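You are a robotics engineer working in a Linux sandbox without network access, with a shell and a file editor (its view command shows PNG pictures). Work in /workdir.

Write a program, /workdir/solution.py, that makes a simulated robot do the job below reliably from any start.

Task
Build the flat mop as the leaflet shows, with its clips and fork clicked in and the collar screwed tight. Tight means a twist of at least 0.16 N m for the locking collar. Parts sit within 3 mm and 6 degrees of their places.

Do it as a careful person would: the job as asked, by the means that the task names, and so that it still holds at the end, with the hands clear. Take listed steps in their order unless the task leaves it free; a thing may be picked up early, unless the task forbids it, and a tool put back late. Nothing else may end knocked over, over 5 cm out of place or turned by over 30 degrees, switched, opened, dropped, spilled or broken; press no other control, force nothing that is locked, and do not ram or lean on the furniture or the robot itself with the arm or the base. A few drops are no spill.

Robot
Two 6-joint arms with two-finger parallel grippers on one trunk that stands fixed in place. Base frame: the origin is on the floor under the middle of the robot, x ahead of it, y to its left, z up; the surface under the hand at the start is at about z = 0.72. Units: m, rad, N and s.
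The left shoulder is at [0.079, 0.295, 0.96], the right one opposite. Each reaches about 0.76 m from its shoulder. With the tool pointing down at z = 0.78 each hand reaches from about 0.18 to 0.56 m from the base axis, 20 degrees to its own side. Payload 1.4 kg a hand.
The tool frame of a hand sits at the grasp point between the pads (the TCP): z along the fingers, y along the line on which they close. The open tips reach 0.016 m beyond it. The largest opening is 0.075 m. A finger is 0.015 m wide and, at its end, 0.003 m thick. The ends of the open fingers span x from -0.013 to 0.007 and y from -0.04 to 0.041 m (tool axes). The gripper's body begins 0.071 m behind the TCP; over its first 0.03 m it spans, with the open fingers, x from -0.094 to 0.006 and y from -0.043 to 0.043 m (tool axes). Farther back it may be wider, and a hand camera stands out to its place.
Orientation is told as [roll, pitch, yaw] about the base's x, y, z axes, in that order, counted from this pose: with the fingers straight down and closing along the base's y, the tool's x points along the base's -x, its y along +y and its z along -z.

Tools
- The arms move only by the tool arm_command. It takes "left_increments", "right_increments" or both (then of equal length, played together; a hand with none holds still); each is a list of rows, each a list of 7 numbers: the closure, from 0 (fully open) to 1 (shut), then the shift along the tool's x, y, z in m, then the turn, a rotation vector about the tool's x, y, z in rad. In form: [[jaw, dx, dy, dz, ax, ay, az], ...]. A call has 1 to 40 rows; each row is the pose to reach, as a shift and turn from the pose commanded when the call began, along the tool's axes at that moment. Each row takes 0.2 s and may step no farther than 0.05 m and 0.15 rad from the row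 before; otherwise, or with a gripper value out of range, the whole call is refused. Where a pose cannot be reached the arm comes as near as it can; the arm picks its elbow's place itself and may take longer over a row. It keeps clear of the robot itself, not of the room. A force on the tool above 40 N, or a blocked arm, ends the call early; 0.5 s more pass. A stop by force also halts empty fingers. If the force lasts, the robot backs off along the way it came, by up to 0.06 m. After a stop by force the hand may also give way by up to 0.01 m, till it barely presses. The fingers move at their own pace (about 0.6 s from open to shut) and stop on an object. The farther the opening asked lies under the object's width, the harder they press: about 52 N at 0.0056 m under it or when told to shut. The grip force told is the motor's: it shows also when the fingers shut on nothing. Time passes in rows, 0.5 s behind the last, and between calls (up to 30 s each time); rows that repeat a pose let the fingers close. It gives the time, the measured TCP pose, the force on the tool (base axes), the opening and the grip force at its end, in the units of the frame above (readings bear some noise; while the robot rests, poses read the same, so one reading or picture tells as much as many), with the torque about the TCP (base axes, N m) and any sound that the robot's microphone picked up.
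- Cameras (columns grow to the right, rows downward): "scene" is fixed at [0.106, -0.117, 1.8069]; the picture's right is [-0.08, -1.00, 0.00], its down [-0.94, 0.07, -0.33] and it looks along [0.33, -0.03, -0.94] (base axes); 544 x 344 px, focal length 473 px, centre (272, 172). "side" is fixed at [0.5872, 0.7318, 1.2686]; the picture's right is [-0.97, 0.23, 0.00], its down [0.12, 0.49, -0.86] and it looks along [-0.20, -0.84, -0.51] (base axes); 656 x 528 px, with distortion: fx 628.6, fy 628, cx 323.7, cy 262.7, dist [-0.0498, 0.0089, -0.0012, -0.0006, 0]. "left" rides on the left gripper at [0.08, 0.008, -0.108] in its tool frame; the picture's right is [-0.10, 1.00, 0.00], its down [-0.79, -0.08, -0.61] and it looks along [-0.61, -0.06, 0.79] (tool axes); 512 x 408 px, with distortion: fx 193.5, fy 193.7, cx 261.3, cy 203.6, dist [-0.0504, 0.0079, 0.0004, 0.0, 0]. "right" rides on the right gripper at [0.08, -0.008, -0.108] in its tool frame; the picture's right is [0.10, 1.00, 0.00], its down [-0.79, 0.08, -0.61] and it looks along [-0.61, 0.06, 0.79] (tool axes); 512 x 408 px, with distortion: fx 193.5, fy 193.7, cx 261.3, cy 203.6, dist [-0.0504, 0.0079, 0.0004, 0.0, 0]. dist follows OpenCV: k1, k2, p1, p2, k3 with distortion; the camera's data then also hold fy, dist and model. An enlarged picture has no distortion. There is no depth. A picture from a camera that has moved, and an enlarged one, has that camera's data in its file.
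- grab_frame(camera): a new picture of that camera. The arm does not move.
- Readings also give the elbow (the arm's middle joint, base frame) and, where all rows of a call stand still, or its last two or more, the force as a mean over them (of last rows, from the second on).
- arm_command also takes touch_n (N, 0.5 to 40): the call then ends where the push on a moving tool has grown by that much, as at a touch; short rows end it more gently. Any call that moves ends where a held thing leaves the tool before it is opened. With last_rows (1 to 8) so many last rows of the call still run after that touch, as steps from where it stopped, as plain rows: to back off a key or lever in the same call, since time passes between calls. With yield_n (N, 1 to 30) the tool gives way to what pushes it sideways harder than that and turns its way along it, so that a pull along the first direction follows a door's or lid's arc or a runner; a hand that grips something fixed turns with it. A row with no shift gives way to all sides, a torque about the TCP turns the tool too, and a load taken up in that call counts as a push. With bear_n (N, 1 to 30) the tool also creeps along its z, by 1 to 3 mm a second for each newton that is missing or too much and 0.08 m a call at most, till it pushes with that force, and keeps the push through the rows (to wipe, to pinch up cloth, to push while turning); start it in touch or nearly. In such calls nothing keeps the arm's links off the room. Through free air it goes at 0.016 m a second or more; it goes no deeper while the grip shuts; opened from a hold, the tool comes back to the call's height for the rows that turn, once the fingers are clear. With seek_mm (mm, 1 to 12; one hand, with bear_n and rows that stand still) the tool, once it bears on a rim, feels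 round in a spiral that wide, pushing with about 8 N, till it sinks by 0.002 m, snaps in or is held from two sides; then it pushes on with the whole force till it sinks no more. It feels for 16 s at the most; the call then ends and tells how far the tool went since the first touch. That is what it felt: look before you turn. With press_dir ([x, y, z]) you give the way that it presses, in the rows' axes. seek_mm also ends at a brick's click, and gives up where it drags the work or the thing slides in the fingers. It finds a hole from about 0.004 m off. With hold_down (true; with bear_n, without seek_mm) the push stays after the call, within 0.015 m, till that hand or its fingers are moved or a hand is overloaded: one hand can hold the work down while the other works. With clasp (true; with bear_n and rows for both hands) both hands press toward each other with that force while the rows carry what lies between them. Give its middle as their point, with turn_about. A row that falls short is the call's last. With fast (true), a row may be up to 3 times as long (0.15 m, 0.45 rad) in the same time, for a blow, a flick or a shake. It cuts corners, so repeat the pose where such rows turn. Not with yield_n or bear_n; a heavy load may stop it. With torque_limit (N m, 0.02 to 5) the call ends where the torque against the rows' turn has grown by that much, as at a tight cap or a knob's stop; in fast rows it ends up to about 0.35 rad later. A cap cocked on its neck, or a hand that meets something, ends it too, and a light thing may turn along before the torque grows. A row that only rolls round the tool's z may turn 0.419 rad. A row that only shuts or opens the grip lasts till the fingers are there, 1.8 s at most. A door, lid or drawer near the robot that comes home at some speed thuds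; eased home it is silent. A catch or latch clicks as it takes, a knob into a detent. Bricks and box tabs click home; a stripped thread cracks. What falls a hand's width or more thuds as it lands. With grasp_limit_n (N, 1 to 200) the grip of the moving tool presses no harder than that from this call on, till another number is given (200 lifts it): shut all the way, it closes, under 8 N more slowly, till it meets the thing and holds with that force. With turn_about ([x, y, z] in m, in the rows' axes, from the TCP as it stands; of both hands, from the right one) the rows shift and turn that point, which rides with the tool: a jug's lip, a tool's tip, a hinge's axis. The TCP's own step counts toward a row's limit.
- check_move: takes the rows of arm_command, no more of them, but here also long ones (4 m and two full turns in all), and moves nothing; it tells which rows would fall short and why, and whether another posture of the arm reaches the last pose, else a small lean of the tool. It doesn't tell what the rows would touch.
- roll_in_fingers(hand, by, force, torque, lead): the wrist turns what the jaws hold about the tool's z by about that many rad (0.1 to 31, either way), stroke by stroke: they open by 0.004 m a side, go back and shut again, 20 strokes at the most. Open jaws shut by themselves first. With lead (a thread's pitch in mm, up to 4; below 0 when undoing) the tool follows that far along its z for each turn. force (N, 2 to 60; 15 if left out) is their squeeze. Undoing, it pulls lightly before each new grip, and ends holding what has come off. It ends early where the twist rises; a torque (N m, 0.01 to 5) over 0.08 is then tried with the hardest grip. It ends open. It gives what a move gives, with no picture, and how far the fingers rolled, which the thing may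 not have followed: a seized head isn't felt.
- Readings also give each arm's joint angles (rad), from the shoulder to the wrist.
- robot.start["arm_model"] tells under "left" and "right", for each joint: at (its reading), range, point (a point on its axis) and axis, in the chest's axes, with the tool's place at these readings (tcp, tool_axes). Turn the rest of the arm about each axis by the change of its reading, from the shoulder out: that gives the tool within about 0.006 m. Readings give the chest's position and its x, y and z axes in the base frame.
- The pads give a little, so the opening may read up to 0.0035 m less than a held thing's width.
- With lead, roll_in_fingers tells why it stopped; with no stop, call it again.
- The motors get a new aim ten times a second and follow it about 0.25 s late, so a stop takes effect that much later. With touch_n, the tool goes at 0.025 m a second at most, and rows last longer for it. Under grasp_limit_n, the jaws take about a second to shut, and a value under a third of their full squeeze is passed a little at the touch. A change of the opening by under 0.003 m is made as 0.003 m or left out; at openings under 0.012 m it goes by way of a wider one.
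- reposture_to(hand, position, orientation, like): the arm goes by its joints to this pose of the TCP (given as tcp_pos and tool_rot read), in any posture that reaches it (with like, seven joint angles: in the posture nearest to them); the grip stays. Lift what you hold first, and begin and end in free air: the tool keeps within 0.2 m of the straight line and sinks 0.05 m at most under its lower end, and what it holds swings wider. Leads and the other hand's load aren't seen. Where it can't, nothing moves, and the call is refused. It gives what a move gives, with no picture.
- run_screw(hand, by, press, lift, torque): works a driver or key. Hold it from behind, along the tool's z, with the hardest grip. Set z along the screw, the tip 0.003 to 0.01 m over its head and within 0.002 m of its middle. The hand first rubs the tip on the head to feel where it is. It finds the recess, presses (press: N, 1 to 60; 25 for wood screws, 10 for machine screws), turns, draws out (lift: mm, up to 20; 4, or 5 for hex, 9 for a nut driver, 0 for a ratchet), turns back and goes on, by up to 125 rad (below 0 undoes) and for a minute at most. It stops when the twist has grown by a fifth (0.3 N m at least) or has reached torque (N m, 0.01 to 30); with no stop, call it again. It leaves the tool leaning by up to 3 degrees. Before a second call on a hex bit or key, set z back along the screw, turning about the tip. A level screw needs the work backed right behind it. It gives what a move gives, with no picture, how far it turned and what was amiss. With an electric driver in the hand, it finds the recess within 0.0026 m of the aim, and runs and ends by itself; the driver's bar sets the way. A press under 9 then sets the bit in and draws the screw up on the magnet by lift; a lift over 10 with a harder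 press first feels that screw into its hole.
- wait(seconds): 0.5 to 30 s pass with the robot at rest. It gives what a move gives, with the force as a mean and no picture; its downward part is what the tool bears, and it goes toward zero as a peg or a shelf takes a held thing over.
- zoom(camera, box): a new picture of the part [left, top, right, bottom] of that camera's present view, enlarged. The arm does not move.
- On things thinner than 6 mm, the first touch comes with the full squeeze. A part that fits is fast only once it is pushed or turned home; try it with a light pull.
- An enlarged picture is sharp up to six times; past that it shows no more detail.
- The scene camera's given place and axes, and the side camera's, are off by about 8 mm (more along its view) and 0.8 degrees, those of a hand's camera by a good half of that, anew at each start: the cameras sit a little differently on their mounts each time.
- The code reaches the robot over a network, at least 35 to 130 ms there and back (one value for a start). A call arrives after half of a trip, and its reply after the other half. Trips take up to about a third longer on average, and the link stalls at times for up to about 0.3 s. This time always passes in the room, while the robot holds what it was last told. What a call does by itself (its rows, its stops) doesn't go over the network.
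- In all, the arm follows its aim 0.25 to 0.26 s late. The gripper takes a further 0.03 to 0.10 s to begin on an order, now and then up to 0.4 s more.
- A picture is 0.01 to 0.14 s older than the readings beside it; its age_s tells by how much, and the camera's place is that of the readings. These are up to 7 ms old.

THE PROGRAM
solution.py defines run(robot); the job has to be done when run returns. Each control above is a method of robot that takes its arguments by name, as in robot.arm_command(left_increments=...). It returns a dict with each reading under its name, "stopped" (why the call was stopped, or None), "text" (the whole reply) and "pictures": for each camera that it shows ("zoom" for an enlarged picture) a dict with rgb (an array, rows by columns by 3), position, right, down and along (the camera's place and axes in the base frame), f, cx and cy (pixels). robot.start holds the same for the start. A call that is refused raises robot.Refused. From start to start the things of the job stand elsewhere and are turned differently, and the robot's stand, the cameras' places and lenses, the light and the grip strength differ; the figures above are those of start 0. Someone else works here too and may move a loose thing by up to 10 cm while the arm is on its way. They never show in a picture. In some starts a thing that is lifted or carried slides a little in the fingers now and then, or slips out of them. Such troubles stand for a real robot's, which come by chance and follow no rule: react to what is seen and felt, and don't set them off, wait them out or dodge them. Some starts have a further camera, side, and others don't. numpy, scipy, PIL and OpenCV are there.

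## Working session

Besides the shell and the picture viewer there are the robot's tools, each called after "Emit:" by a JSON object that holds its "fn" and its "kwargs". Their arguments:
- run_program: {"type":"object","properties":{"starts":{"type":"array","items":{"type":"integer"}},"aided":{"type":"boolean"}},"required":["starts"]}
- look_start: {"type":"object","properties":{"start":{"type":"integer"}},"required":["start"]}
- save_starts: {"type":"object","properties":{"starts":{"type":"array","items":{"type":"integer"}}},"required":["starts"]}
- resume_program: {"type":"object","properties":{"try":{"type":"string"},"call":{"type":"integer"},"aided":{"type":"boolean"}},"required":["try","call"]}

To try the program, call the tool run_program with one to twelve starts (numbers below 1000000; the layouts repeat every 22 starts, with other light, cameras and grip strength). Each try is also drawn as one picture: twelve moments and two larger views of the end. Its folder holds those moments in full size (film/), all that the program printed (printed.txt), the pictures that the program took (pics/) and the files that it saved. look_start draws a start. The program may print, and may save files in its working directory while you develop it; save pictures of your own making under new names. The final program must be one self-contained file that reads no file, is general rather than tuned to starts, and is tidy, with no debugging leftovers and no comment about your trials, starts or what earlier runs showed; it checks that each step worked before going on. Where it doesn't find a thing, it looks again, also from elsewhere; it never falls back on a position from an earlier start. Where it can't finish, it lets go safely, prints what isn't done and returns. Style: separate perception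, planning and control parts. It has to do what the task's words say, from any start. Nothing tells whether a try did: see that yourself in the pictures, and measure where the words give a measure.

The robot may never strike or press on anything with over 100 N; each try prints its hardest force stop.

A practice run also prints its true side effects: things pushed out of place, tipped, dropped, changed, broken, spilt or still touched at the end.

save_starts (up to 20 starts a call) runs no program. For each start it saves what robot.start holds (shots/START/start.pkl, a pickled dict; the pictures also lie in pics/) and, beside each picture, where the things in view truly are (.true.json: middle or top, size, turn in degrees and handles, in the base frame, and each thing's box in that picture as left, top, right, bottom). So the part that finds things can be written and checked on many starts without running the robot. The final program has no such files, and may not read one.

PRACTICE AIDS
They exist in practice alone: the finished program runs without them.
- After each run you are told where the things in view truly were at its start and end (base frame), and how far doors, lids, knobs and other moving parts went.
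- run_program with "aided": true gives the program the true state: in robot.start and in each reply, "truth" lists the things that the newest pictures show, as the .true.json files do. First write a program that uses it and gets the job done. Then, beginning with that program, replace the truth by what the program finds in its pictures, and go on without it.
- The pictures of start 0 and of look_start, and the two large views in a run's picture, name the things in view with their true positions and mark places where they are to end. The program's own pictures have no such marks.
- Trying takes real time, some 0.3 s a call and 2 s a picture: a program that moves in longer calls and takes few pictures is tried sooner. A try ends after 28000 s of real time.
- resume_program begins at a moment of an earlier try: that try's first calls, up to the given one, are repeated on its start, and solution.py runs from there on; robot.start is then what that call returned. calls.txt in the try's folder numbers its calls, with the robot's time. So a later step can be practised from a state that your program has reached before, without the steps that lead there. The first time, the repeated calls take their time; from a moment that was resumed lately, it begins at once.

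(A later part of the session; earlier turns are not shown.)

```bash
cd /workdir; cat src/a_geometry.py src/b_kinematics.py src/c_models.py
```

```text
"""Builds the flat mop with two arms: clips, fork, socket, pin, tube and collar.

The file has four parts: geometry and part models, perception, planning and control.
Poses are 4 x 4 matrices; units are m, rad, N and s.
"""
import itertools
import re
from contextlib import contextmanager, suppress
from copy import copy
from dataclasses import dataclass, field, replace
from functools import cached_property

import cv2
import numpy as np
from scipy.sparse.csgraph import dijkstra
from scipy.spatial import ConvexHull
from scipy.spatial.distance import cdist
from scipy.spatial.transform import Rotation

MM = 1e-3
DEG = np.pi / 180
X, Y, Z = np.eye(3)
TABLE_Z = 0.72


class Trouble(Exception):
    """A step did not work out; the message says how."""


# =============================================================================
# Geometry
# =============================================================================

def unit(v):
    v = np.asarray(v, float)
    return v / np.maximum(np.linalg.norm(v, axis=-1, keepdims=True), 1e-12)


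def rot(vector):
    return cv2.Rodrigues(np.asarray(vector, float))[0]


def rotvec(R):
    return Rotation.from_matrix(R).as_rotvec()


def pose(R=None, p=(0, 0, 0)):
    T = np.eye(4)
    if R is not None:
        T[:3, :3] = R
    T[:3, 3] = p
    return T


def shift(v):
    return pose(None, v)


def turn(vector, about=(0, 0, 0)):
    R = rot(vector)
    return pose(R, about - R @ about)


def inv(T):
    return pose(T[:3, :3].T, -T[:3, :3].T @ T[:3, 3])


def apply(T, points):
    return np.asarray(points) @ T[:3, :3].T + T[:3, 3]


def nudge(T, step):
    """T shifted by step[:3] and turned about its own origin by step[3:], in the outer axes."""
    return pose(rot(step[3:]) @ T[:3, :3], T[:3, 3] + step[:3])


def gap(A, B):
    """The step that nudges A onto B."""
    return np.r_[B[:3, 3] - A[:3, 3], rotvec(B[:3, :3] @ A[:3, :3].T)]


def between(A, B, share):
    return nudge(A, gap(A, B) * share)


def angle(a, b):
    return np.arccos(np.clip(unit(a) @ unit(b), -1, 1))


def wrap(a, period=2 * np.pi):
    return (a + period / 2) % period - period / 2


def ramp(x, low, high):
    return np.clip((x - low) / (high - low), 0, 1)


def heading(v):
    return np.arctan2(v[1], v[0])


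def align(a, b):
    """The least rotation that takes direction a onto b."""
    axis = np.cross(a, b)
    if np.linalg.norm(axis) < 1e-9:
        axis = np.cross(a, X if abs(a[0]) < 0.9 else Y)
    return rot(unit(axis) * angle(a, b))


def frame_along(axis, origin=(0, 0, 0)):
    return pose(align(Z, axis), origin)


def transforms(R, p):
    """Poses (..., 4, 4) from rotations (..., 3, 3) and places (..., 3)."""
    T = np.zeros(np.broadcast_shapes(np.shape(R)[:-2], np.shape(p)[:-1]) + (4, 4))
    T[..., :3, :3], T[..., :3, 3], T[..., 3, 3] = R, p, 1
    return T


def spins(axis, angles):
    """Rotations (..., 3, 3) about one axis."""
    K = np.cross(np.eye(3), axis)
    a = np.asarray(angles, float)[..., None, None]
    return np.eye(3) + np.sin(a) * K + (1 - np.cos(a)) * K @ K


class Solid:
    """A convex body, kept as its corners and its bounding planes."""

    def __init__(self, corners, planes=None):
        self.corners = np.asarray(corners, float)
        if planes is None:
            planes = ConvexHull(self.corners).equations
            planes = planes[np.unique(np.round(planes, 6), axis=0, return_index=True)[1]]
        self.planes = planes
        self.low, self.high = self.corners.min(axis=0), self.corners.max(axis=0)

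    def moved(self, T):
        return Solid(apply(T, self.corners), self.planes @ inv(T))

    def grown(self, margin):
        solid = Solid(self.corners, self.planes - (0, 0, 0, margin))
        solid.low, solid.high = self.low - margin, self.high + margin
        return solid

    def crossed(self, eye, points, margin=0.0):
        """Whether the line of sight from eye to each point runs through the body."""
        height = self.planes[:, :3] @ eye + self.planes[:, 3] - margin
        slope = (points - eye) @ self.planes[:, :3].T
        slope[np.abs(slope) < 1e-12] = 1e-12
        at = -height / slope
        enter = np.where(slope < 0, at, 0).max(axis=1)
        leave = np.where(slope > 0, at, 1).min(axis=1)
        return np.maximum(enter, 0) < np.minimum(leave, 1)

    def distance(self, points):
        """A lower bound of each point's distance from the body; below zero inside."""
        return (points @ self.planes[:, :3].T + self.planes[:, 3]).max(axis=-1)

    def edges(self):
        """Both ends of every edge and the normals of the two faces that meet in it."""
        hull = ConvexHull(self.corners)
        normals = hull.equations[:, :3]
        face, corner = np.nonzero(hull.neighbors > np.arange(len(normals))[:, None])
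        other = hull.neighbors[face, corner]
        bent = (normals[face] * normals[other]).sum(axis=1) < 0.9999
        ends = [self.corners[hull.simplices[face, (corner + k) % 3]][bent] for k in (1, 2)]
        return ends[0], ends[1], normals[face][bent], normals[other][bent]

    def skin(self, spacing):
        """Points spread over the surface about that far apart, with their normals."""
        hull = ConvexHull(self.corners)
        a, b, c = self.corners[hull.simplices].transpose(1, 0, 2)
        area = np.cumsum(np.linalg.norm(np.cross(b - a, c - a), axis=1)) / 2
        k = np.arange(int(area[-1] / spacing**2) + 1) + 0.5
        face = np.searchsorted(area, k / len(k) * area[-1])
        u, v = np.sqrt(k * 0.7548777 % 1)[:, None], (k * 0.5698403 % 1)[:, None]
        return a[face] * (1 - u) + b[face] * u * (1 - v) + c[face] * u * v, hull.equations[face, :3]

    def cloud(self, spacing):
        return np.vstack([self.corners, self.skin(spacing)[0]])


def hidden(solids, eye, points, margin=0.0):
    """Whether any of the solids lies between the eye and each point."""
    result = np.zeros(len(points), bool)
    for solid in solids:
        result |= solid.crossed(eye, points, margin)
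    return result


def box(low, high):
    return Solid(list(itertools.product(*zip(low, high))))


def ring(radius, z, count=32):
    a = (np.arange(count) + 0.5) * 2 * np.pi / count
    return np.c_[radius * np.cos(a), radius * np.sin(a), np.full(count, z)]


def drum(profile, frame=np.eye(4), count=32):
    """A round convex body about the frame's z from (radius, z) pairs."""
    return Solid(apply(frame, np.vstack([ring(r, z, count) for r, z in profile])))


# =============================================================================
# The arms' kinematics
# =============================================================================

HANDS = ("left", "right")
ARM_BASE = {"left": np.array([0.06, 0.3, 0.96]), "right": np.array([0.06, -0.3, 0.96])}
TOOL_DOWN = np.diag([-1.0, 1.0, -1.0])
SHOULDER_OUT, UPPER_ARM, FOREARM, FOREARM_BEND = 0.02, 0.264, 0.25224, 0.24017
WRIST_LINK = 0.074
WRIST_IN_TOOL = np.array([-0.044, 0.0, -0.1663])
JOINT_AXES = np.array([Z, Y, Y, Y, X, Z])
JOINT_STIFFNESS = np.array([80.0, 80, 80, 12, 12, 12])
JOINT_LOW = np.array([-2.58, -1.535, FOREARM_BEND, -1.535, -1.535, -2.059])
JOINT_HIGH = np.array([2.58, 2.059, 3.054, 1.535, 1.535, 2.059])


def tool_pose(p, yaw=0.0, tilt=0.0):
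    """Fingers closing level; a positive tilt points them along the yaw with the camera below."""
    return pose(rot(Z * yaw) @ rot(-Y * tilt) @ TOOL_DOWN, p)


def links(hand, q):
    """The frames (..., 7, 4, 4) behind each of the six joints and at the tool, for angles (..., 6)."""
    offsets = (ARM_BASE[hand], SHOULDER_OUT * X, UPPER_ARM * Z, FOREARM * rot(-Y * FOREARM_BEND)[:, 2],
               WRIST_LINK * Z, 0 * Z)
    frames = [np.eye(4)]
    for k, (offset, axis) in enumerate(zip(offsets, JOINT_AXES)):
        frames.append(frames[-1] @ transforms(spins(axis, q[..., k]), offset))
    return np.stack(frames[1:] + [frames[-1] @ shift(-WRIST_IN_TOOL)], axis=-3)


def forward(hand, q):
    return links(hand, np.asarray(q))[..., -1, :, :]


def give(hand, q, point, force, torque=0 * Z):
    """By how much the joints' aims must lead them for the hand to exert this force at a point, and this torque."""
    frames = links(hand, q)[:6]
    axes = (frames[:, :3, :3] @ JOINT_AXES[..., None])[..., 0]
    return (axes * (np.cross(point - frames[:, :3, 3], force) + torque)).sum(axis=1) / JOINT_STIFFNESS


def inverse(hand, T):
    """Elbow-up joint angles for poses (..., 4, 4), and the spare reach."""
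    R = T[..., :3, :3]
    wrist = T[..., :3, 3] + R @ WRIST_IN_TOOL - ARM_BASE[hand]
    q0 = np.arctan2(wrist[..., 1], wrist[..., 0])
    out = np.stack([np.cos(q0), np.sin(q0), 0 * q0], axis=-1)
    side = np.stack([-np.sin(q0), np.cos(q0), 0 * q0], axis=-1)
    lateral = np.einsum("...i,...ij->...j", side, R)
    pitch = wrap(np.arctan2((out * R[..., 2]).sum(-1), R[..., 2, 2]) - 2.4) + 2.4
    r = np.hypot(wrist[..., 0], wrist[..., 1]) - SHOULDER_OUT - WRIST_LINK * np.sin(pitch)
    h = wrist[..., 2] - WRIST_LINK * np.cos(pitch)
    span = np.hypot(r, h)
    bend = np.arccos(np.clip((span**2 - UPPER_ARM**2 - FOREARM**2) / (2 * UPPER_ARM * FOREARM), -1, 1))
    q1 = np.arctan2(r, h) - np.arctan2(FOREARM * np.sin(bend), UPPER_ARM + FOREARM * np.cos(bend))
    q2 = bend + FOREARM_BEND
    q = np.stack([q0, q1, q2, pitch - q1 - q2, -np.arcsin(np.clip(lateral[..., 2], -1, 1)),
                  np.arctan2(lateral[..., 0], lateral[..., 1])], axis=-1)
    return q, np.minimum(UPPER_ARM + FOREARM - span, span - 0.095)
# =============================================================================
# Models of the parts and the hands
# =============================================================================

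COLOURS = TEAL, YELLOW, RED, DARK, GREY, WOOD, METAL, CLOTH = range(8)
ALONG_X = rot(Y * np.pi / 2)


@dataclass
class Shape:
    """What a camera can see of a rigid thing: convex solids with their colours, their edges and their skin.

    An edge sample has the columns: point, tangent, the normals of its two faces, rounding, colour.
    A skin sample has: point, normal, colour.
    """
    solids: list
    colours: list
    edges: np.ndarray
    skin: np.ndarray

    def moved(self, T):
        edges, skin = self.edges.copy(), self.skin.copy()
        for samples, vectors in ((edges, 4), (skin, 2)):
            for k in range(vectors):
                samples[:, 3 * k:3 * k + 3] = samples[:, 3 * k:3 * k + 3] @ T[:3, :3].T
            samples[:, :3] += T[:3, 3]
        return Shape([solid.moved(T) for solid in self.solids], self.colours, edges, skin)

    def __add__(self, other):
        return Shape(self.solids + other.solids, self.colours + other.colours,
                     np.vstack([self.edges, other.edges]), np.vstack([self.skin, other.skin]))

    def faceless(self, margin=0.0):
        return Shape([solid.grown(margin) for solid in self.solids], self.colours, self.edges[:0], self.skin[:0])

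    @property
    def corners(self):
        return np.vstack([solid.corners for solid in self.solids])


def sample_lines(a, b, spacing):
    """Points along the lines from a to b, and the line that each one belongs to."""
    counts = np.maximum(1, np.round(np.linalg.norm(b - a, axis=1) / spacing)).astype(int)
    line = np.repeat(np.arange(len(a)), counts)
    share = np.concatenate([(np.arange(n) + 0.5) / n for n in counts])
    return a[line] + (b - a)[line] * share[:, None], line


def body(colour, solids, rounding=0.8 * MM, spacing=2.5 * MM):
    edges, skin = [], []
    for solid in solids:
        a, b, left, right = solid.edges()
        points, line = sample_lines(a, b, spacing)
        left, right = left[line], right[line]
        core = points - rounding * (left + right) / (1 + np.maximum((left * right).sum(1, keepdims=True), 0))
        edges.append(np.c_[core, unit(b - a)[line], left, right, np.tile([rounding, colour], (len(line), 1))])
        points, normals = solid.skin(1.6 * spacing)
        skin.append(np.c_[points, normals, np.full(len(points), colour)])
    return Shape(list(solids), [colour] * len(solids), np.vstack(edges), np.vstack(skin))


def rim(colour, outline, frame, spacing=2.5 * MM):
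    """The edge of an opening in the face whose normal is the frame's z."""
    following = np.roll(outline, -1, axis=0)
    points, line = sample_lines(outline, following, spacing)
    edges = np.c_[points, unit(following - outline)[line], np.tile([*Z, *Z, 0, colour], (len(line), 1))]
    return Shape([], [], edges, np.zeros((0, 7))).moved(frame)


def mm(*values):
    return np.array(values, float) * MM


def mm_box(x, y, z):
    return box(*mm(x, y, z).T)


def mm_drum(*profile, frame=np.eye(4), count=32):
    return drum(mm(*profile), frame, count)


def cross_hole(colour, radius, x, z):
    """The mouth of a hole along x, in the face that looks away from the middle."""
    return rim(colour, ring(radius * MM, 0, 16), pose(rot(Y * np.sign(x) * np.pi / 2), mm(x, 0, z)))


PLATE_TOP = 18 * MM
CLIP_HOLES = mm((95, 23, 0), (95, -23, 0), (-95, 23, 0), (-95, -23, 0))
CLIP_STEM, CLIP_HEIGHT = mm(9, 19)
RECESS_DEPTH, FORK_BASE, FORK_HALF, FORK_HEIGHT, HINGE_HEIGHT = mm(9, 14.3, 21.5, 43.8, 32.8)
SOCKET_HEIGHT, SOCKET_BORE, SOCKET_THREAD = mm(78, 40, 17.5)
PIN_LENGTH, TUBE_LENGTH, COLLAR_HEIGHT, STAND_HEIGHT, STAND_FLOOR = mm(46, 212, 27, 50, 8)
COLLAR_GRIP, COLLAR_WIDTH = mm(11, 39)


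def plate_shape():
    corners = [ring(12.2 * MM, z * MM) + mm(x, y, 0) for x in (-117.5, 117.5) for y in (-35.2, 35.2) for z in (0, -11.5)]
    shape = body(TEAL, [Solid(np.vstack(corners))], 0.3 * MM, 4 * MM)
    for hole in CLIP_HOLES:
        shape += rim(TEAL, ring(7.9 * MM, 0, 16), shift(hole))
    recess = mm((22.5, 17.5, 0), (-22.5, 17.5, 0), (-22.5, -17.5, 0), (22.5, -17.5, 0))
    shape += rim(TEAL, recess, np.eye(4), 4 * MM)
    cloth = mm_box((-135, 135), (-52.5, 52.5), (-18, -12.5))
    return shape + Shape([cloth], [CLOTH], shape.edges[:0], shape.skin[:0])


def clip_shape():
    return body(YELLOW, [mm_drum((7.1, 0.4), (7.1, 9)), mm_drum((14, 9), (14, 16.8), (12, 19))], 0.2 * MM)


def fork_shape():
    solids = [mm_box((-21.5, 21.5), (-16.4, 16.4), (0, 14.3))]
    holes = []
    for side in (-1, 1):
        top = [(10.9 * np.cos(a), 32.9 + 10.9 * np.sin(a)) for a in np.linspace(0, np.pi, 11)]
        profile = top + [(-10.9, 14.3), (10.9, 14.3)]
        solids.append(Solid(mm(*[(side * x, y, z) for x in (12.5, 21.6) for y, z in profile])))
        solids.append(mm_box((-12.6, 12.6), (side * 13.8, side * 16.6), (14.3, 19.5)))
        outer = cross_hole(DARK, 3.7, 21.6, 32.8)
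        holes += [outer.moved(turn(Z * np.pi * (side < 0))), outer.moved(turn(Z * np.pi * (side < 0)) @ shift(mm(-34.1, 0, 0)))]
    return sum(holes, body(DARK, solids))


def socket_shape():
    shape = body(GREY, [mm_box((-11.8, 11.8), (-11, 11), (0, 33.4)), mm_drum((16, 33.4), (16, 60.3)),
                        mm_drum((14.15, 60.3), (14.15, 78))], 0.5 * MM)
    shape += rim(GREY, ring(11.5 * MM, 0), shift(Z * SOCKET_HEIGHT))
    return shape + cross_hole(GREY, 3.2, 11.8, 18.2) + cross_hole(GREY, 3.2, -11.8, 18.2)


def pin_shape():
    shaft = mm_drum((2.45, 0), (2.45, 43.6), (0.8, 46), frame=pose(ALONG_X), count=16)
    return body(RED, [mm_box((-23.8, 0), (-7.9, 7.9), (-7.9, 7.9))], 1.5 * MM, 2 * MM) + body(RED, [shaft], 0, 2 * MM)


def tube_shape():
    return (body(METAL, [mm_drum((11, 0), (11, 190))], 0.3 * MM, 4 * MM)
            + body(DARK, [mm_drum((8, 190), (8, 210), (6.5, 212))], 0.3 * MM))


def collar_shape():
    shape = body(RED, [mm_drum((19.6, 0), (19.6, 20.4)), mm_drum((18.1, 20.4), (18.1, 27))], 1 * MM)
    return (shape + rim(RED, ring(12.3 * MM, 0), shift(Z * COLLAR_HEIGHT))
            + rim(RED, ring(14.7 * MM, 0), turn(X * np.pi)))


def stand_shape():
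    return body(WOOD, [mm_box((-35, 35), (-35, 35), (0, 50))], 0.3 * MM, 4 * MM)


def leaflet_shape():
    """The leaning sheet with its large picture of the plate, which lies over the origin."""
    def sheet(colour, sides, ends, lift):
        return body(colour, [Solid(mm(*[(0.516 * s - 24 - lift + d, y, 0.855 * s) for s in ends for y in sides
                                        for d in (0, 0.5)]))], 0, 8 * MM)

    prop = Solid(mm(*[(x, y, z) for x, z in ((-23, 0), (137, 265), (170, 0)) for y in (-108, 312)]))
    paper, picture = sheet(CLOTH, (-108, 312), (0, 310), 0), sheet(TEAL, (-86, 86), (14, 80), 1)
    return picture + Shape([prop], [CLOTH], paper.edges, paper.skin[::12])


FINGER_TIP = mm((5.8, 16, 2.8), (-5.3, 16, 1.7), (-21.5, -3, 3.8), (5.7, -3, 6.3))
FINGER_MIDDLE = mm((5.7, -3, 6.3), (-21.5, -3, 3.8), (-43, -30, 15), (6, -30, 17))
FINGER_ROOT = mm((6, -30, 17), (-43, -30, 15), (-94, -55, 22), (-94, -66, 22), (7, -66, 22), (7, -55, 22))
FINGERS = [[Solid([(x, side * y, z) for x, z, thickness in profile for y in (0, thickness)])
            for profile in (FINGER_TIP, FINGER_MIDDLE, FINGER_ROOT)] for side in (-1, 1)]
FINGER_REACH, WIDEST = mm(16, 75)
PADS, CAMERA = mm((0, 0, 11), (80, 0, -108))
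HAND_BODY = [mm_box((-94, 6), (-43, 43), (-87, -58)), mm_box((-94, -70), (-20, 20), (-110, -87)),
             mm_drum((30, -190), (30, -87), frame=shift(mm(-44, 0, 0)), count=12),
             mm_box((-14, 78), (-12, 12), (-130, -114)),
             mm_box((-16, 16), (-23, 23), (-14, 14)).moved(pose(rot(-Y * 37 * DEG), mm(91, 0, -121)))]
FINGER_CLOUDS = [np.vstack([solid.cloud(9 * MM) for solid in finger]) for finger in FINGERS]
BODY_CLOUD = np.vstack([solid.cloud(14 * MM) for solid in HAND_BODY])


def finger_solids(width):
    return [solid.moved(shift(Y * side * width / 2)) for side, finger in zip((-1, 1), FINGERS) for solid in finger]


def hand_cloud(width):
    return np.vstack([BODY_CLOUD, FINGER_CLOUDS[0] - Y * width / 2, FINGER_CLOUDS[1] + Y * width / 2])


def fingertips_shape(width):
    shape = body(DARK, finger_solids(width)[::3], 0, 1.2 * MM)
    shape.edges = shape.edges[shape.edges[:, 2] > FINGER_TIP[:, 1].min() + 0.5 * MM]
    return shape


def resting(shape, R):
    """The pose in which the shape, turned by R, lies on the table over the origin."""
    corners = shape.corners @ R.T
    middle = (corners.min(axis=0) + corners.max(axis=0)) / 2
    return pose(R, (-middle[0], -middle[1], TABLE_Z - corners[:, 2].min()))


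@dataclass
class Grasp:
    """The tool's pose in a part's frame, the part's width between the pads, and how much less it is liked."""
    tool: np.ndarray
    width: float
    cost: float = 0.0


def pinches(point, axis, width, cost=0.0, short=0.0):
    """Grasps of a point of a part along a closing axis, from every side; the pads may stop short of it (all in mm)."""
    R = align(Y, axis) @ spins(Y, np.arange(0, 360, 3.75) * DEG)
    return [Grasp(T, width * MM, cost) for T in transforms(R, mm(*point) - R @ (PADS + short * MM * Z))]


@dataclass(eq=False)
class Kind:
    """A kind of part: its shape, how it can lie on the table and how it can be held.

    Its first rest is the usual one. It looks the same after a turn by the period about its z (0: any turn).
    """
    name: str
    shape: Shape
    colour: int
    period: float
    rests: list
    grasps: list = field(default_factory=list)
    centred: bool = True

    def __post_init__(self):
        self.rests = [resting(self.shape, rot(vector)) if self.centred else shift(TABLE_Z * Z) for vector in self.rests]
        corners = self.shape.corners
        self.middle = (corners.min(axis=0) + corners.max(axis=0)) / 2
        self.radius = np.linalg.norm(corners - self.middle, axis=1).max()
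        self.hull = Solid(corners)
        self.cloud = np.vstack([solid.cloud(10 * MM) for solid in self.shape.solids])
        self.twins = transforms(spins(Z, np.arange(0, 6.28, self.period or 15 * DEG)), 0 * Z)
        self.grasps = [grasp for grasp in self.grasps if min(
            solid.distance(apply(grasp.tool, BODY_CLOUD)).min() for solid in self.shape.solids) > 8 * MM]

    def twin_near(self, T, other):
        """The pose that looks like T and is turned least from the other."""
        R = T[:3, :3].T @ other[:3, :3]
        spin = np.arctan2(R[1, 0] - R[0, 1], R[0, 0] + R[1, 1])
        return T @ turn(Z * (spin - wrap(spin, self.period) if self.period else spin))


UPRIGHT, ON_SIDE, ON_END, UPSIDE_DOWN = 0 * X, X * np.pi / 2, Y * np.pi / 2, X * np.pi
PLATE = Kind("plate", plate_shape(), TEAL, np.pi, [UPRIGHT])
LEAFLET = Kind("leaflet", leaflet_shape(), TEAL, 2 * np.pi, [UPRIGHT], centred=False)
STAND = Kind("stand", stand_shape(), WOOD, np.pi / 2, [UPRIGHT])
CLIP = Kind("clip", clip_shape(), YELLOW, 0, [UPRIGHT, UPSIDE_DOWN, ON_SIDE, X * 52.7 * DEG],
            pinches((0, 0, 17.5), Y, 28) + pinches((0, 0, 19), Y, 28, 0.3) + pinches((0, 0, 10.5), Y, 28, 1.5))
FORK = Kind("fork", fork_shape(), DARK, np.pi, [ON_SIDE, UPRIGHT, ON_END],
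            pinches((0, 0, 27), X, 43) + pinches((17, 0, 22), Z, 44, 2) + pinches((17, 0, 22), -Z, 44, 2))
SOCKET = Kind("socket", socket_shape(), GREY, np.pi, [UPRIGHT, UPSIDE_DOWN, ON_SIDE, ON_END],
              [grasp for a in range(0, 180, 30) for grasp in pinches((0, 0, 47), rot(Z * a * DEG) @ X, 32)])
PIN = Kind("pin", pin_shape(), RED, 2 * np.pi, [UPRIGHT],
           [grasp for sign in (1, -1) for grasp in pinches((-14, 0, 2), sign * Y, 16) + pinches((-12, 0, 0), sign * X, 24, 4, 9)])
TUBE = Kind("tube", tube_shape(), METAL, 0, [ON_SIDE],
            pinches((0, 0, 100), Y, 22) + pinches((0, 0, 135), Y, 22, 0.3) + pinches((0, 0, 170), Y, 22, 0.6))
COLLAR = Kind("collar", collar_shape(), RED, 0, [UPRIGHT, UPSIDE_DOWN, ON_SIDE], pinches((0, 0, 11), Y, 39))


def thumbs(point, way, yaws, width=0):
    """Poses of the tool whose fingertips, that far apart, push a point of a part along a way (mm and degrees)."""
    R = (spins(Z, np.array(yaws) * DEG)[:, None] @ TOOL_DOWN @ spins(Y, np.arange(-50, 51, 5) * DEG)).reshape(-1, 3, 3)
    tips = mm(*itertools.product((-5.5, 5.5), (-3, 3), (0,)), *itertools.product((-12, 5.5), (-4, 4), (-8,)))
    places = mm(*point) - np.outer((way @ R @ tips.T).max(axis=1), way) - R @ (FINGER_REACH * Z)
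    return [Grasp(T, width * MM) for T in transforms(R, places)]


@dataclass
class Step:
    """A step of the leaflet: the part's seats in the plate's frame, the way in (in its own axes) and how deep.

    The part counts as in if it is seen no more than the slack short of its seat. One that may need a last push
    also has the ways to give it one.
    """
    kind: Kind
    seats: list
    way: np.ndarray
    depth: float
    slack: float
    presses: list = ()


FORK_SEAT = shift(-RECESS_DEPTH * Z)
SOCKET_SEAT = FORK_SEAT @ shift(FORK_BASE * Z)
TUBE_SEAT = SOCKET_SEAT @ shift((SOCKET_HEIGHT - SOCKET_BORE) * Z)
COLLAR_SEAT = SOCKET_SEAT @ shift((SOCKET_HEIGHT - SOCKET_THREAD) * Z)
PIN_SEATS = [turn(Z * a) @ FORK_SEAT @ shift((-FORK_HALF, 0, HINGE_HEIGHT)) for a in (0, np.pi)]
CLIP_SEATS = [shift(hole - CLIP_STEM * Z) for hole in CLIP_HOLES]
STEPS = [*[Step(CLIP, CLIP_SEATS, -Z, CLIP_STEM, 2 * MM, thumbs((0, 0, 19), -Z, [0]))] * 4,
         Step(FORK, [FORK_SEAT], -Z, RECESS_DEPTH, 1.5 * MM, thumbs((0, 0, 43.8), -Z, [90], 31)),
         Step(SOCKET, [SOCKET_SEAT], -Z, FORK_HEIGHT - FORK_BASE, 3.3 * MM),
         Step(PIN, PIN_SEATS, X, PIN_LENGTH, 2.8 * MM, thumbs((-23.8, 0, -3), X, range(0, 360, 15))),
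         Step(TUBE, [TUBE_SEAT], -Z, SOCKET_BORE, 8 * MM),
         Step(COLLAR, [COLLAR_SEAT], -Z, TUBE_SEAT[2, 3] + TUBE_LENGTH - COLLAR_SEAT[2, 3], 25 * MM)]
STEP_OF = {step.kind: step for step in STEPS}
```

```bash
cd /workdir; cat src/d_perception.py src/e_calibration.py
```

```text
# =============================================================================
# Perception: fitting shapes to pictures
# =============================================================================

CLEAR_COLOURS = (TEAL, YELLOW, RED, WOOD)
OUTLINE_DOUBT = 0.07 * MM


def sample(image, uv):
    """The image's values at pixel places (..., 2)."""
    flat = uv.reshape(-1, 2).astype(np.float32)
    grid = np.resize(flat, (-(-max(len(flat), 1) // 1024), 1024, 2))
    values = cv2.remap(image, grid, None, cv2.INTER_LINEAR, borderMode=cv2.BORDER_REPLICATE)
    return values.reshape((-1,) + image.shape[2:])[:len(flat)].reshape(uv.shape[:-1] + image.shape[2:])


def thinned(count, most):
    return np.unique(np.linspace(0, count - 1, min(count, most)).astype(int))


def chroma(rgb):
    """Logarithms of red and of blue against green."""
    logs = np.log(rgb + 2.0)
    return logs[..., 0] - logs[..., 1], logs[..., 2] - logs[..., 1]


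class View:
    """An undistorted picture with its camera's pose, the table's chroma in it and the solids that block it."""

    def __init__(self, rgb, camera, f, centre, table_chroma, blockers=()):
        self.image = cv2.GaussianBlur(rgb.astype(np.float32), (0, 0), 0.8)
        self.camera, self.f, self.centre = camera, f, np.asarray(centre, float)
        self.table_chroma, self.blockers = table_chroma, list(blockers)

    @property
    def eye(self):
        return self.camera[:3, 3]

    def project(self, points):
        local = (points - self.eye) @ self.camera[:3, :3]
        return self.centre + self.f * local[..., :2] / np.maximum(local[..., 2:], 1e-3)

    def shows(self, uv, border=3):
        return ((uv > border) & (uv < np.array(self.image.shape[1::-1]) - 1 - border)).all(axis=-1)

    def scale(self, point):
        """Pixels for each metre at that point."""
        return self.f / max((point - self.eye) @ self.camera[:3, 2], 0.02)

    @cached_property
    def tints(self):
        """Red and blue against the table's, and the brightness against the picture's, as logarithms."""
        smooth = cv2.GaussianBlur(self.image, (0, 0), 0.9)
        red, blue = chroma(smooth)
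        light = np.log(smooth.mean(axis=2) + 2)
        return red - self.table_chroma[0], blue - self.table_chroma[1], light - np.percentile(light[::8, ::8], 70)

    @cached_property
    def likeness(self):
        """For each colour, how much each pixel looks like it, from 0 to 1."""
        red, blue, light = self.tints
        teal, scarlet = ramp(-red, 0.25, 0.5), ramp(red, 0.42, 0.65) * ramp(blue, -0.45, -0.25)
        yellow = ramp(-blue - red, 0.3, 0.55) * (1 - scarlet)
        plain = (1 - teal) * (1 - ramp(red, 0.15, 0.35))
        maps = {TEAL: teal, YELLOW: yellow, RED: scarlet,
                DARK: plain * ramp(blue - red, 0.05, 0.2) * ramp(-light, 0.25, 0.6),
                GREY: plain * ramp(blue - red, 0.0, 0.13) * ramp(light, -1.1, -0.6),
                WOOD: ramp(red - blue, 0.22, 0.4) * ramp(red, 0.08, 0.17) * (1 - scarlet) * (1 - yellow),
                METAL: plain * ramp(blue - red, -0.2, -0.05), CLOTH: plain}
        return [maps[colour].astype(np.float32) for colour in COLOURS]

    def like(self, colours, uv):
        """The likeness at pixel places (n, ..., 2) to each one's own colour (n)."""
        result = np.zeros(uv.shape[:-1], np.float32)
        for colour in np.unique(colours):
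            result[colours == colour] = sample(self.likeness[colour], uv[colours == colour])
        return result

    @cached_property
    def edge_field(self):
        """Thin edges as vectors of their doubled angle, longer where they are clearer."""
        dx, dy = (cv2.Sobel(self.image, cv2.CV_32F, *order, scale=1 / 4) for order in ((1, 0), (0, 1)))
        doubled = np.dstack([(dx * dx - dy * dy).sum(axis=2), 2 * (dx * dy).sum(axis=2)])
        power = np.linalg.norm(doubled, axis=2) + 1e-6
        strength = np.sqrt(power) / (self.image.mean(axis=2) + 25)
        ridge = strength > 0.85 * cv2.dilate(strength, np.ones((3, 3)))
        return doubled * (ridge * ramp(strength, 0.04, 0.16) / power)[..., None]


@dataclass
class Edges:
    """The edge samples of a shape that one view shows, in the shape's frame and in the picture."""
    points: np.ndarray
    uv: np.ndarray
    across: np.ndarray
    colour: np.ndarray
    outline: np.ndarray
    weight: np.ndarray
    outside: np.ndarray


def visible_edges(shape, T, view, blockers=(), most=400):
    eye = apply(inv(T), view.eye)
    ray = unit(eye - shape.edges[:, :3])
    a, b = (shape.edges[:, 6:9] * ray).sum(axis=1), (shape.edges[:, 9:12] * ray).sum(axis=1)
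    flat = (shape.edges[:, 6:9] * shape.edges[:, 9:12]).sum(axis=1)
    contour, opening = a * b < 0, flat > 0.9999
    crease = (np.minimum(a, b) > 0.17) & (opening | (flat < 0.85))
    keep = np.flatnonzero((contour | crease) & (np.abs((shape.edges[:, 3:6] * ray).sum(axis=1)) < 0.96))
    keep = keep[view.shows(view.project(apply(T, shape.edges[keep, :3])))]
    keep = keep[thinned(len(keep), most)]
    core, tangent, left, right, rest = np.split(shape.edges[keep], [3, 6, 9, 12], axis=1)
    a, b, contour, opening, flat = a[keep, None], b[keep, None], contour[keep], opening[keep], flat[keep, None]
    normal = unit(np.where(contour[:, None], left * np.abs(b) + right * np.abs(a), left + right))
    points, colour = core + rest[:, :1] * normal, rest[:, 1].astype(int)
    sharp = core + rest[:, :1] * (left + right) / (1 + np.maximum(flat, 0))
    world = apply(T, points)
    seen = ~hidden(shape.solids, eye, sharp + 0.1 * MM * normal, -0.03 * MM)
    seen &= ~hidden([*view.blockers, *blockers], view.eye, world + unit(view.eye - world) * 2.5 * MM, 1 * MM)
    seen &= (colour != DARK) | ~hidden(view.blockers, view.eye, 3 * world - 2 * view.eye, 1 * MM)
    outside = points + 2 * MM * normal
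    outline = contour.copy()
    for solid, its_colour in zip(shape.solids, shape.colours):
        outline &= (colour != its_colour) | ~solid.crossed(eye, 3 * (points + 1 * MM * normal) - 2 * eye)
    uv = view.project(world)
    along = unit(view.project(apply(T, points + 0.1 * MM * tangent)) - uv)
    across = np.c_[-along[:, 1], along[:, 0]]
    across *= np.where(((view.project(apply(T, outside)) - uv) * across).sum(axis=1) < 0, -1, 1)[:, None]
    weight = np.where(outline | opening, 1.0, 0.35)
    return Edges(*(column[seen] for column in (points, uv, across, colour, outline, weight, outside)))


def visible_skin(shape, T, view, blockers=(), most=120):
    """Points of the skin that the view shows, in the shape's frame, and their colours."""
    eye = apply(inv(T), view.eye)
    facing = (unit(eye - shape.skin[:, :3]) * shape.skin[:, 3:6]).sum(axis=1)
    skin = shape.skin[facing > 0.15 + 0.7 * (np.arange(len(facing)) * 0.618 % 1)]
    skin = skin[view.shows(view.project(apply(T, skin[:, :3])))]
    skin = skin[thinned(len(skin), most)]
    seen = ~hidden(shape.solids, eye, skin[:, :3] + 0.2 * MM * skin[:, 3:6])
    seen &= ~hidden([*view.blockers, *blockers], view.eye, apply(T, skin[:, :3]), 0.5 * MM)
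    return skin[seen, :3], skin[seen, 6].astype(int)


def trace(view, edges, reach):
    """For each sample, the likeliest picture edge within reach pixels across it: its place and clearness."""
    reach = int(np.clip(np.ceil(reach), 2, 40))
    steps = np.arange(-reach - 3, reach + 4)
    lines = edges.uv[:, None] + steps[:, None] * edges.across[:, None]
    along = np.c_[edges.across[:, 1], -edges.across[:, 0]][:, None]
    profile = sum(sample(view.image, lines + side * along) for side in (-2.6, -1.3, 0, 1.3, 2.6)) / 5
    slope = np.linalg.norm(profile[:, 2:] - profile[:, :-2], axis=2)[:, 1:-1]
    before, here, after = slope[:, :-2], slope[:, 1:-1], slope[:, 2:]
    contrast = here / (profile[:, 3:-3].mean(axis=2) + 25)
    like = view.like(edges.colour, lines)
    inner, outer = like[:, :-6], like[:, 6:]
    doubt = np.where(np.isin(edges.colour, CLEAR_COLOURS), 0.08, 0.45)[:, None]
    fitting = doubt + (1 - doubt) * inner * np.where(edges.outline[:, None], 1 - 0.9 * outer, outer)
    merit = ((here >= before) & (here > after)) * contrast / (contrast + 0.15) * fitting
    best = (merit * np.exp(-(steps[3:-3] / reach) ** 2)).argmax(axis=1)
    before, here, after, contrast, fitting, merit = (
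        column[np.arange(len(best)), best] for column in (before, here, after, contrast, fitting, merit))
    offset = steps[3:-3][best] + np.clip((before - after) / (2 * np.minimum(before - 2 * here + after, -1e-6)), -0.5, 0.5)
    clearness = (merit > 0) * ramp(contrast, 0.03, 0.11) * ramp(fitting, 0, 0.45)
    return edges.uv + offset[:, None] * edges.across, clearness


def belief(shifts, turns, axes=np.eye(3)):
    """The information on a pose that is known within these spreads along and about the given axes."""
    both = np.kron(np.eye(2), axes)
    return both @ np.diag(1 / np.r_[np.broadcast_to(shifts, 3), np.broadcast_to(turns, 3)] ** 2) @ both.T


@dataclass
class Fit:
    """A shape's pose from pictures; the pictures' own information on it and how well they bear it out."""
    pose: np.ndarray
    information: np.ndarray
    support: float
    colour: float
    count: int

    @property
    def score(self):
        return self.support * (0.4 + 0.6 * self.colour) * min(1.0, self.count / 25)


def fit_edges(shape, T, views, prior, reach=3 * MM, blockers=(), expected=None):
    """Moves the shape from T onto the views' edges; the prior holds it near the expected pose."""
    expected = T if expected is None else expected
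    middle = shape.corners.mean(axis=0)
    reaches = [reach, reach]
    while reaches[-1] > 0.9 * MM:
        reaches.append(reaches[-1] * 0.6)
    for reach in reaches + reaches[-1:]:
        found = []
        for view in views:
            edges = visible_edges(shape, T, view, blockers)
            if len(edges.points):
                scale = view.scale(apply(T, middle))
                found.append((view, edges, scale, *trace(view, edges, reach * scale)))
        for _ in range(3):
            information, pull, agreed, total, count = np.zeros((6, 6)), np.zeros(6), 0.0, 1e-9, 0
            for view, edges, scale, targets, clearness in found:
                world = apply(T, edges.points)
                local = (world - view.eye) @ view.camera[:3, :3]
                miss = ((targets - view.project(world)) * edges.across).sum(axis=1)
                slope = np.c_[edges.across, -(edges.across * local[:, :2]).sum(axis=1) / local[:, 2]]
                slope = slope * view.f / local[:, 2:] @ view.camera[:3, :3].T
                jacobian = np.c_[slope, np.cross(world - T[:3, 3], slope)]
                swelling = edges.outline * scale
                spread = np.hypot(0.35, 0.25 * reach * scale)
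                weight = edges.weight * clearness / (1 + (miss / (2 * spread)) ** 2) ** 2 / (3 * spread**2)
                coupling = jacobian.T @ (weight * swelling)
                firmness = weight @ swelling**2 + 1 / OUTLINE_DOUBT**2
                information += jacobian.T @ (jacobian * weight[:, None]) - np.outer(coupling, coupling) / firmness
                pull += jacobian.T @ (weight * miss) - coupling * (weight @ (swelling * miss)) / firmness
                agreed += edges.weight @ (clearness * (np.abs(miss) < np.hypot(0.9, 0.5 * MM * scale)))
                total, count = total + edges.weight.sum(), count + len(miss)
            T = nudge(T, np.linalg.solve(information + prior, pull + prior @ gap(T, expected)))
    likes = [np.zeros(1)]
    for view in views:
        points, colours = visible_skin(shape, T, view, blockers)
        likes.append(view.like(colours, view.project(apply(T, points))))
    return Fit(T, information, agreed / total, float(np.concatenate(likes).mean()), count)


def match(shape, poses, offsets, view, grain, blockers=(), keep=3):
    """The few poses, each shifted by one of the offsets, that look most like the view, for a grid of that grain."""
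    blur = max(0.55 * grain * view.scale(apply(poses[0], shape.corners.mean(axis=0))), 0.7)
    edge_field = cv2.GaussianBlur(view.edge_field, (0, 0), blur) * max(1.0, 1.3 * blur)
    ranked = []
    for T in poses:
        edges = visible_edges(shape, T, view, blockers, most=140)
        skin, colours = visible_skin(shape, T, view, blockers, most=50)
        if len(edges.points) < 12 or not len(skin) or not edges.outline.any():
            continue
        doubled = np.c_[edges.across[:, 0] ** 2 - edges.across[:, 1] ** 2, 2 * edges.across.prod(axis=1)]
        beside = (edges.points + (edges.outside - edges.points) * grain / (2 * MM))[edges.outline][::2]
        on_edges, inside, outside = (view.project(apply(T, points)[:, None] + offsets)
                                     for points in (edges.points, skin, beside))
        lines = np.minimum((sample(edge_field, on_edges) * doubled[:, None]).sum(axis=2), 1)
        merit = (edges.weight @ (lines * view.shows(on_edges, 0)) / edges.weight.sum()
                 + (view.like(colours, inside) * view.shows(inside, 0)).mean(axis=0)
                 - 0.7 * view.like(edges.colour[edges.outline][::2], outside).mean(axis=0))
        ranked += [(merit[k], shift(offsets[k]) @ T) for k in np.argsort(-merit)[:6]]
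    best = []
    for _, T in sorted(ranked, key=lambda item: -item[0]):
        steps = [gap(T, other) for other in best]
        if all(np.linalg.norm(step[:3]) > 2.5 * grain or np.linalg.norm(step[3:]) > 0.4 for step in steps):
            best.append(T)
            if len(best) == keep:
                break
    return best


def disc(radius, grain, u=X, v=Y):
    """Offsets on a grid in the plane of u and v."""
    steps = np.arange(-int(radius / grain), int(radius / grain) + 1) * grain
    a, b = (column.ravel() for column in np.meshgrid(steps, steps))
    return (np.outer(a, u) + np.outer(b, v))[np.hypot(a, b) <= radius]


def rest_poses(kind, place, rests=None):
    """Ways in which a part may lie with its middle over a place, turned in small steps."""
    poses = []
    for rest in kind.rests[:rests]:
        period = kind.period if abs(rest[2, 2]) > 0.99 else 2 * np.pi
        poses += [shift((*place[:2], 0)) @ turn(Z * a) @ rest for a in np.arange(0, max(period, 0.01), 12 * DEG)]
    return poses


def find_near(kind, poses, view, radius, doubt=1.0, blockers=()):
    """The best fit of a part on the table within the radius of these poses; doubt widens the camera's errors."""
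    grain = max(kind.radius / 12, 2 * MM)
    prior = belief((0.02, 0.02, 1.5 * MM * doubt), (0.4 * DEG * doubt, 0.4 * DEG * doubt, 0.3))
    starts = match(kind.shape, poses, disc(radius, grain), view, grain, blockers)
    fits = [fit_edges(kind.shape, T, [view], prior, 1.6 * grain, blockers) for T in starts]
    return max(fits, key=lambda fit: fit.score, default=Fit(poses[0], np.zeros((6, 6)), 0.0, 0.0, 0))
# =============================================================================
# Perception: where the hands truly are
# =============================================================================

def fit_fingertips(view, width):
    """Where the open fingers are in a view whose camera is given in the tool's frame."""
    shape, (right, down, along) = fingertips_shape(width), view.camera[:3, :3].T
    offsets = np.vstack([disc(15 * MM, 1.5 * MM, right, down) + depth * along for depth in mm(*range(-18, 19, 3))])
    fits = [fit_edges(shape, T, [view], belief(6 * MM, 0.4 * DEG), 2.5 * MM, expected=np.eye(4))
            for T in match(shape, [np.eye(4)], offsets, view, 2 * MM)]
    return max(fits, key=lambda fit: fit.support)


class Calibration:
    """A Kalman filter on the arms' errors, fed with the plate as seen from the hands.

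    For each arm it holds six joint offsets, the shift and lean of its base and the error of its flange;
    the last three entries are the plate's x, y and heading.
    """
    ARM_SPREAD = np.r_[0.009, 0.009, 0.009, 0.04, 0.025, 0.045, mm(6, 3, 3), 0.008, 0.008, mm(1.5, 1, 1.5), [0.005] * 3]
    SIGHT_SPREAD = np.r_[[0.9 * MM] * 3, [0.0035] * 3]

    def __init__(self):
        self.state = np.zeros(2 * len(self.ARM_SPREAD) + 3)
        self.spread = np.diag(np.r_[self.ARM_SPREAD, self.ARM_SPREAD, 1, 1, 1] ** 2)

    def errors(self, hand, state=None):
        return (self.state if state is None else state)[:-3].reshape(2, -1)[HANDS.index(hand)]

    def ends(self, hand, state=None):
        """The errors of an arm's base and of its flange, as poses."""
        errors = self.errors(hand, state)
        return shift(errors[6:9]) @ turn(np.r_[errors[9:11], 0], ARM_BASE[hand]), nudge(np.eye(4), errors[11:])

    def tool(self, hand, reading, state=None):
        """The tool's true pose at a reading."""
        base, flange = self.ends(hand, state)
        return base @ forward(hand, inverse(hand, reading)[0] + self.errors(hand, state)[:6]) @ flange

    def posture(self, hand, tools):
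        """The joint readings at which the tool truly has these poses (..., 4, 4), and the spare reach."""
        base, flange = self.ends(hand)
        q, spare = inverse(hand, inv(base) @ tools @ inv(flange))
        return q - self.errors(hand)[:6], spare

    def plate(self, state=None):
        x, y, yaw = (self.state if state is None else state)[-3:]
        return pose(rot(Z * yaw), (x, y, TABLE_Z + PLATE_TOP))

    def loosen_plate(self, spread, T=None):
        """Lets the plate have moved by about that far, to the pose T if one is given."""
        self.spread[-3:, -3:] += np.diag([spread, spread, spread / 0.1]) ** 2
        if T is not None:
            self.state[-3:] = T[0, 3], T[1, 3], heading(T[:3, 0])

    def update(self, hand, reading, fit):
        """Takes in a fit of the plate that was made with the present state."""
        in_tool = inv(self.tool(hand, reading)) @ fit.pose
        noise = np.linalg.inv(fit.information + belief(0.05, 0.3)) * 4 + np.diag(self.SIGHT_SPREAD**2)

        def miss(state):
            return gap(self.plate(state), self.tool(hand, reading, state) @ in_tool)

        state = self.state
        for _ in range(2):
            now = miss(state)
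            slope = np.array([miss(state + 1e-5 * e) - now for e in np.eye(len(state))]).T / 1e-5
            gain = self.spread @ slope.T @ np.linalg.inv(slope @ self.spread @ slope.T + noise)
            state = self.state - gain @ (now + slope @ (self.state - state))
        self.state, self.spread = state, self.spread - gain @ slope @ self.spread
```

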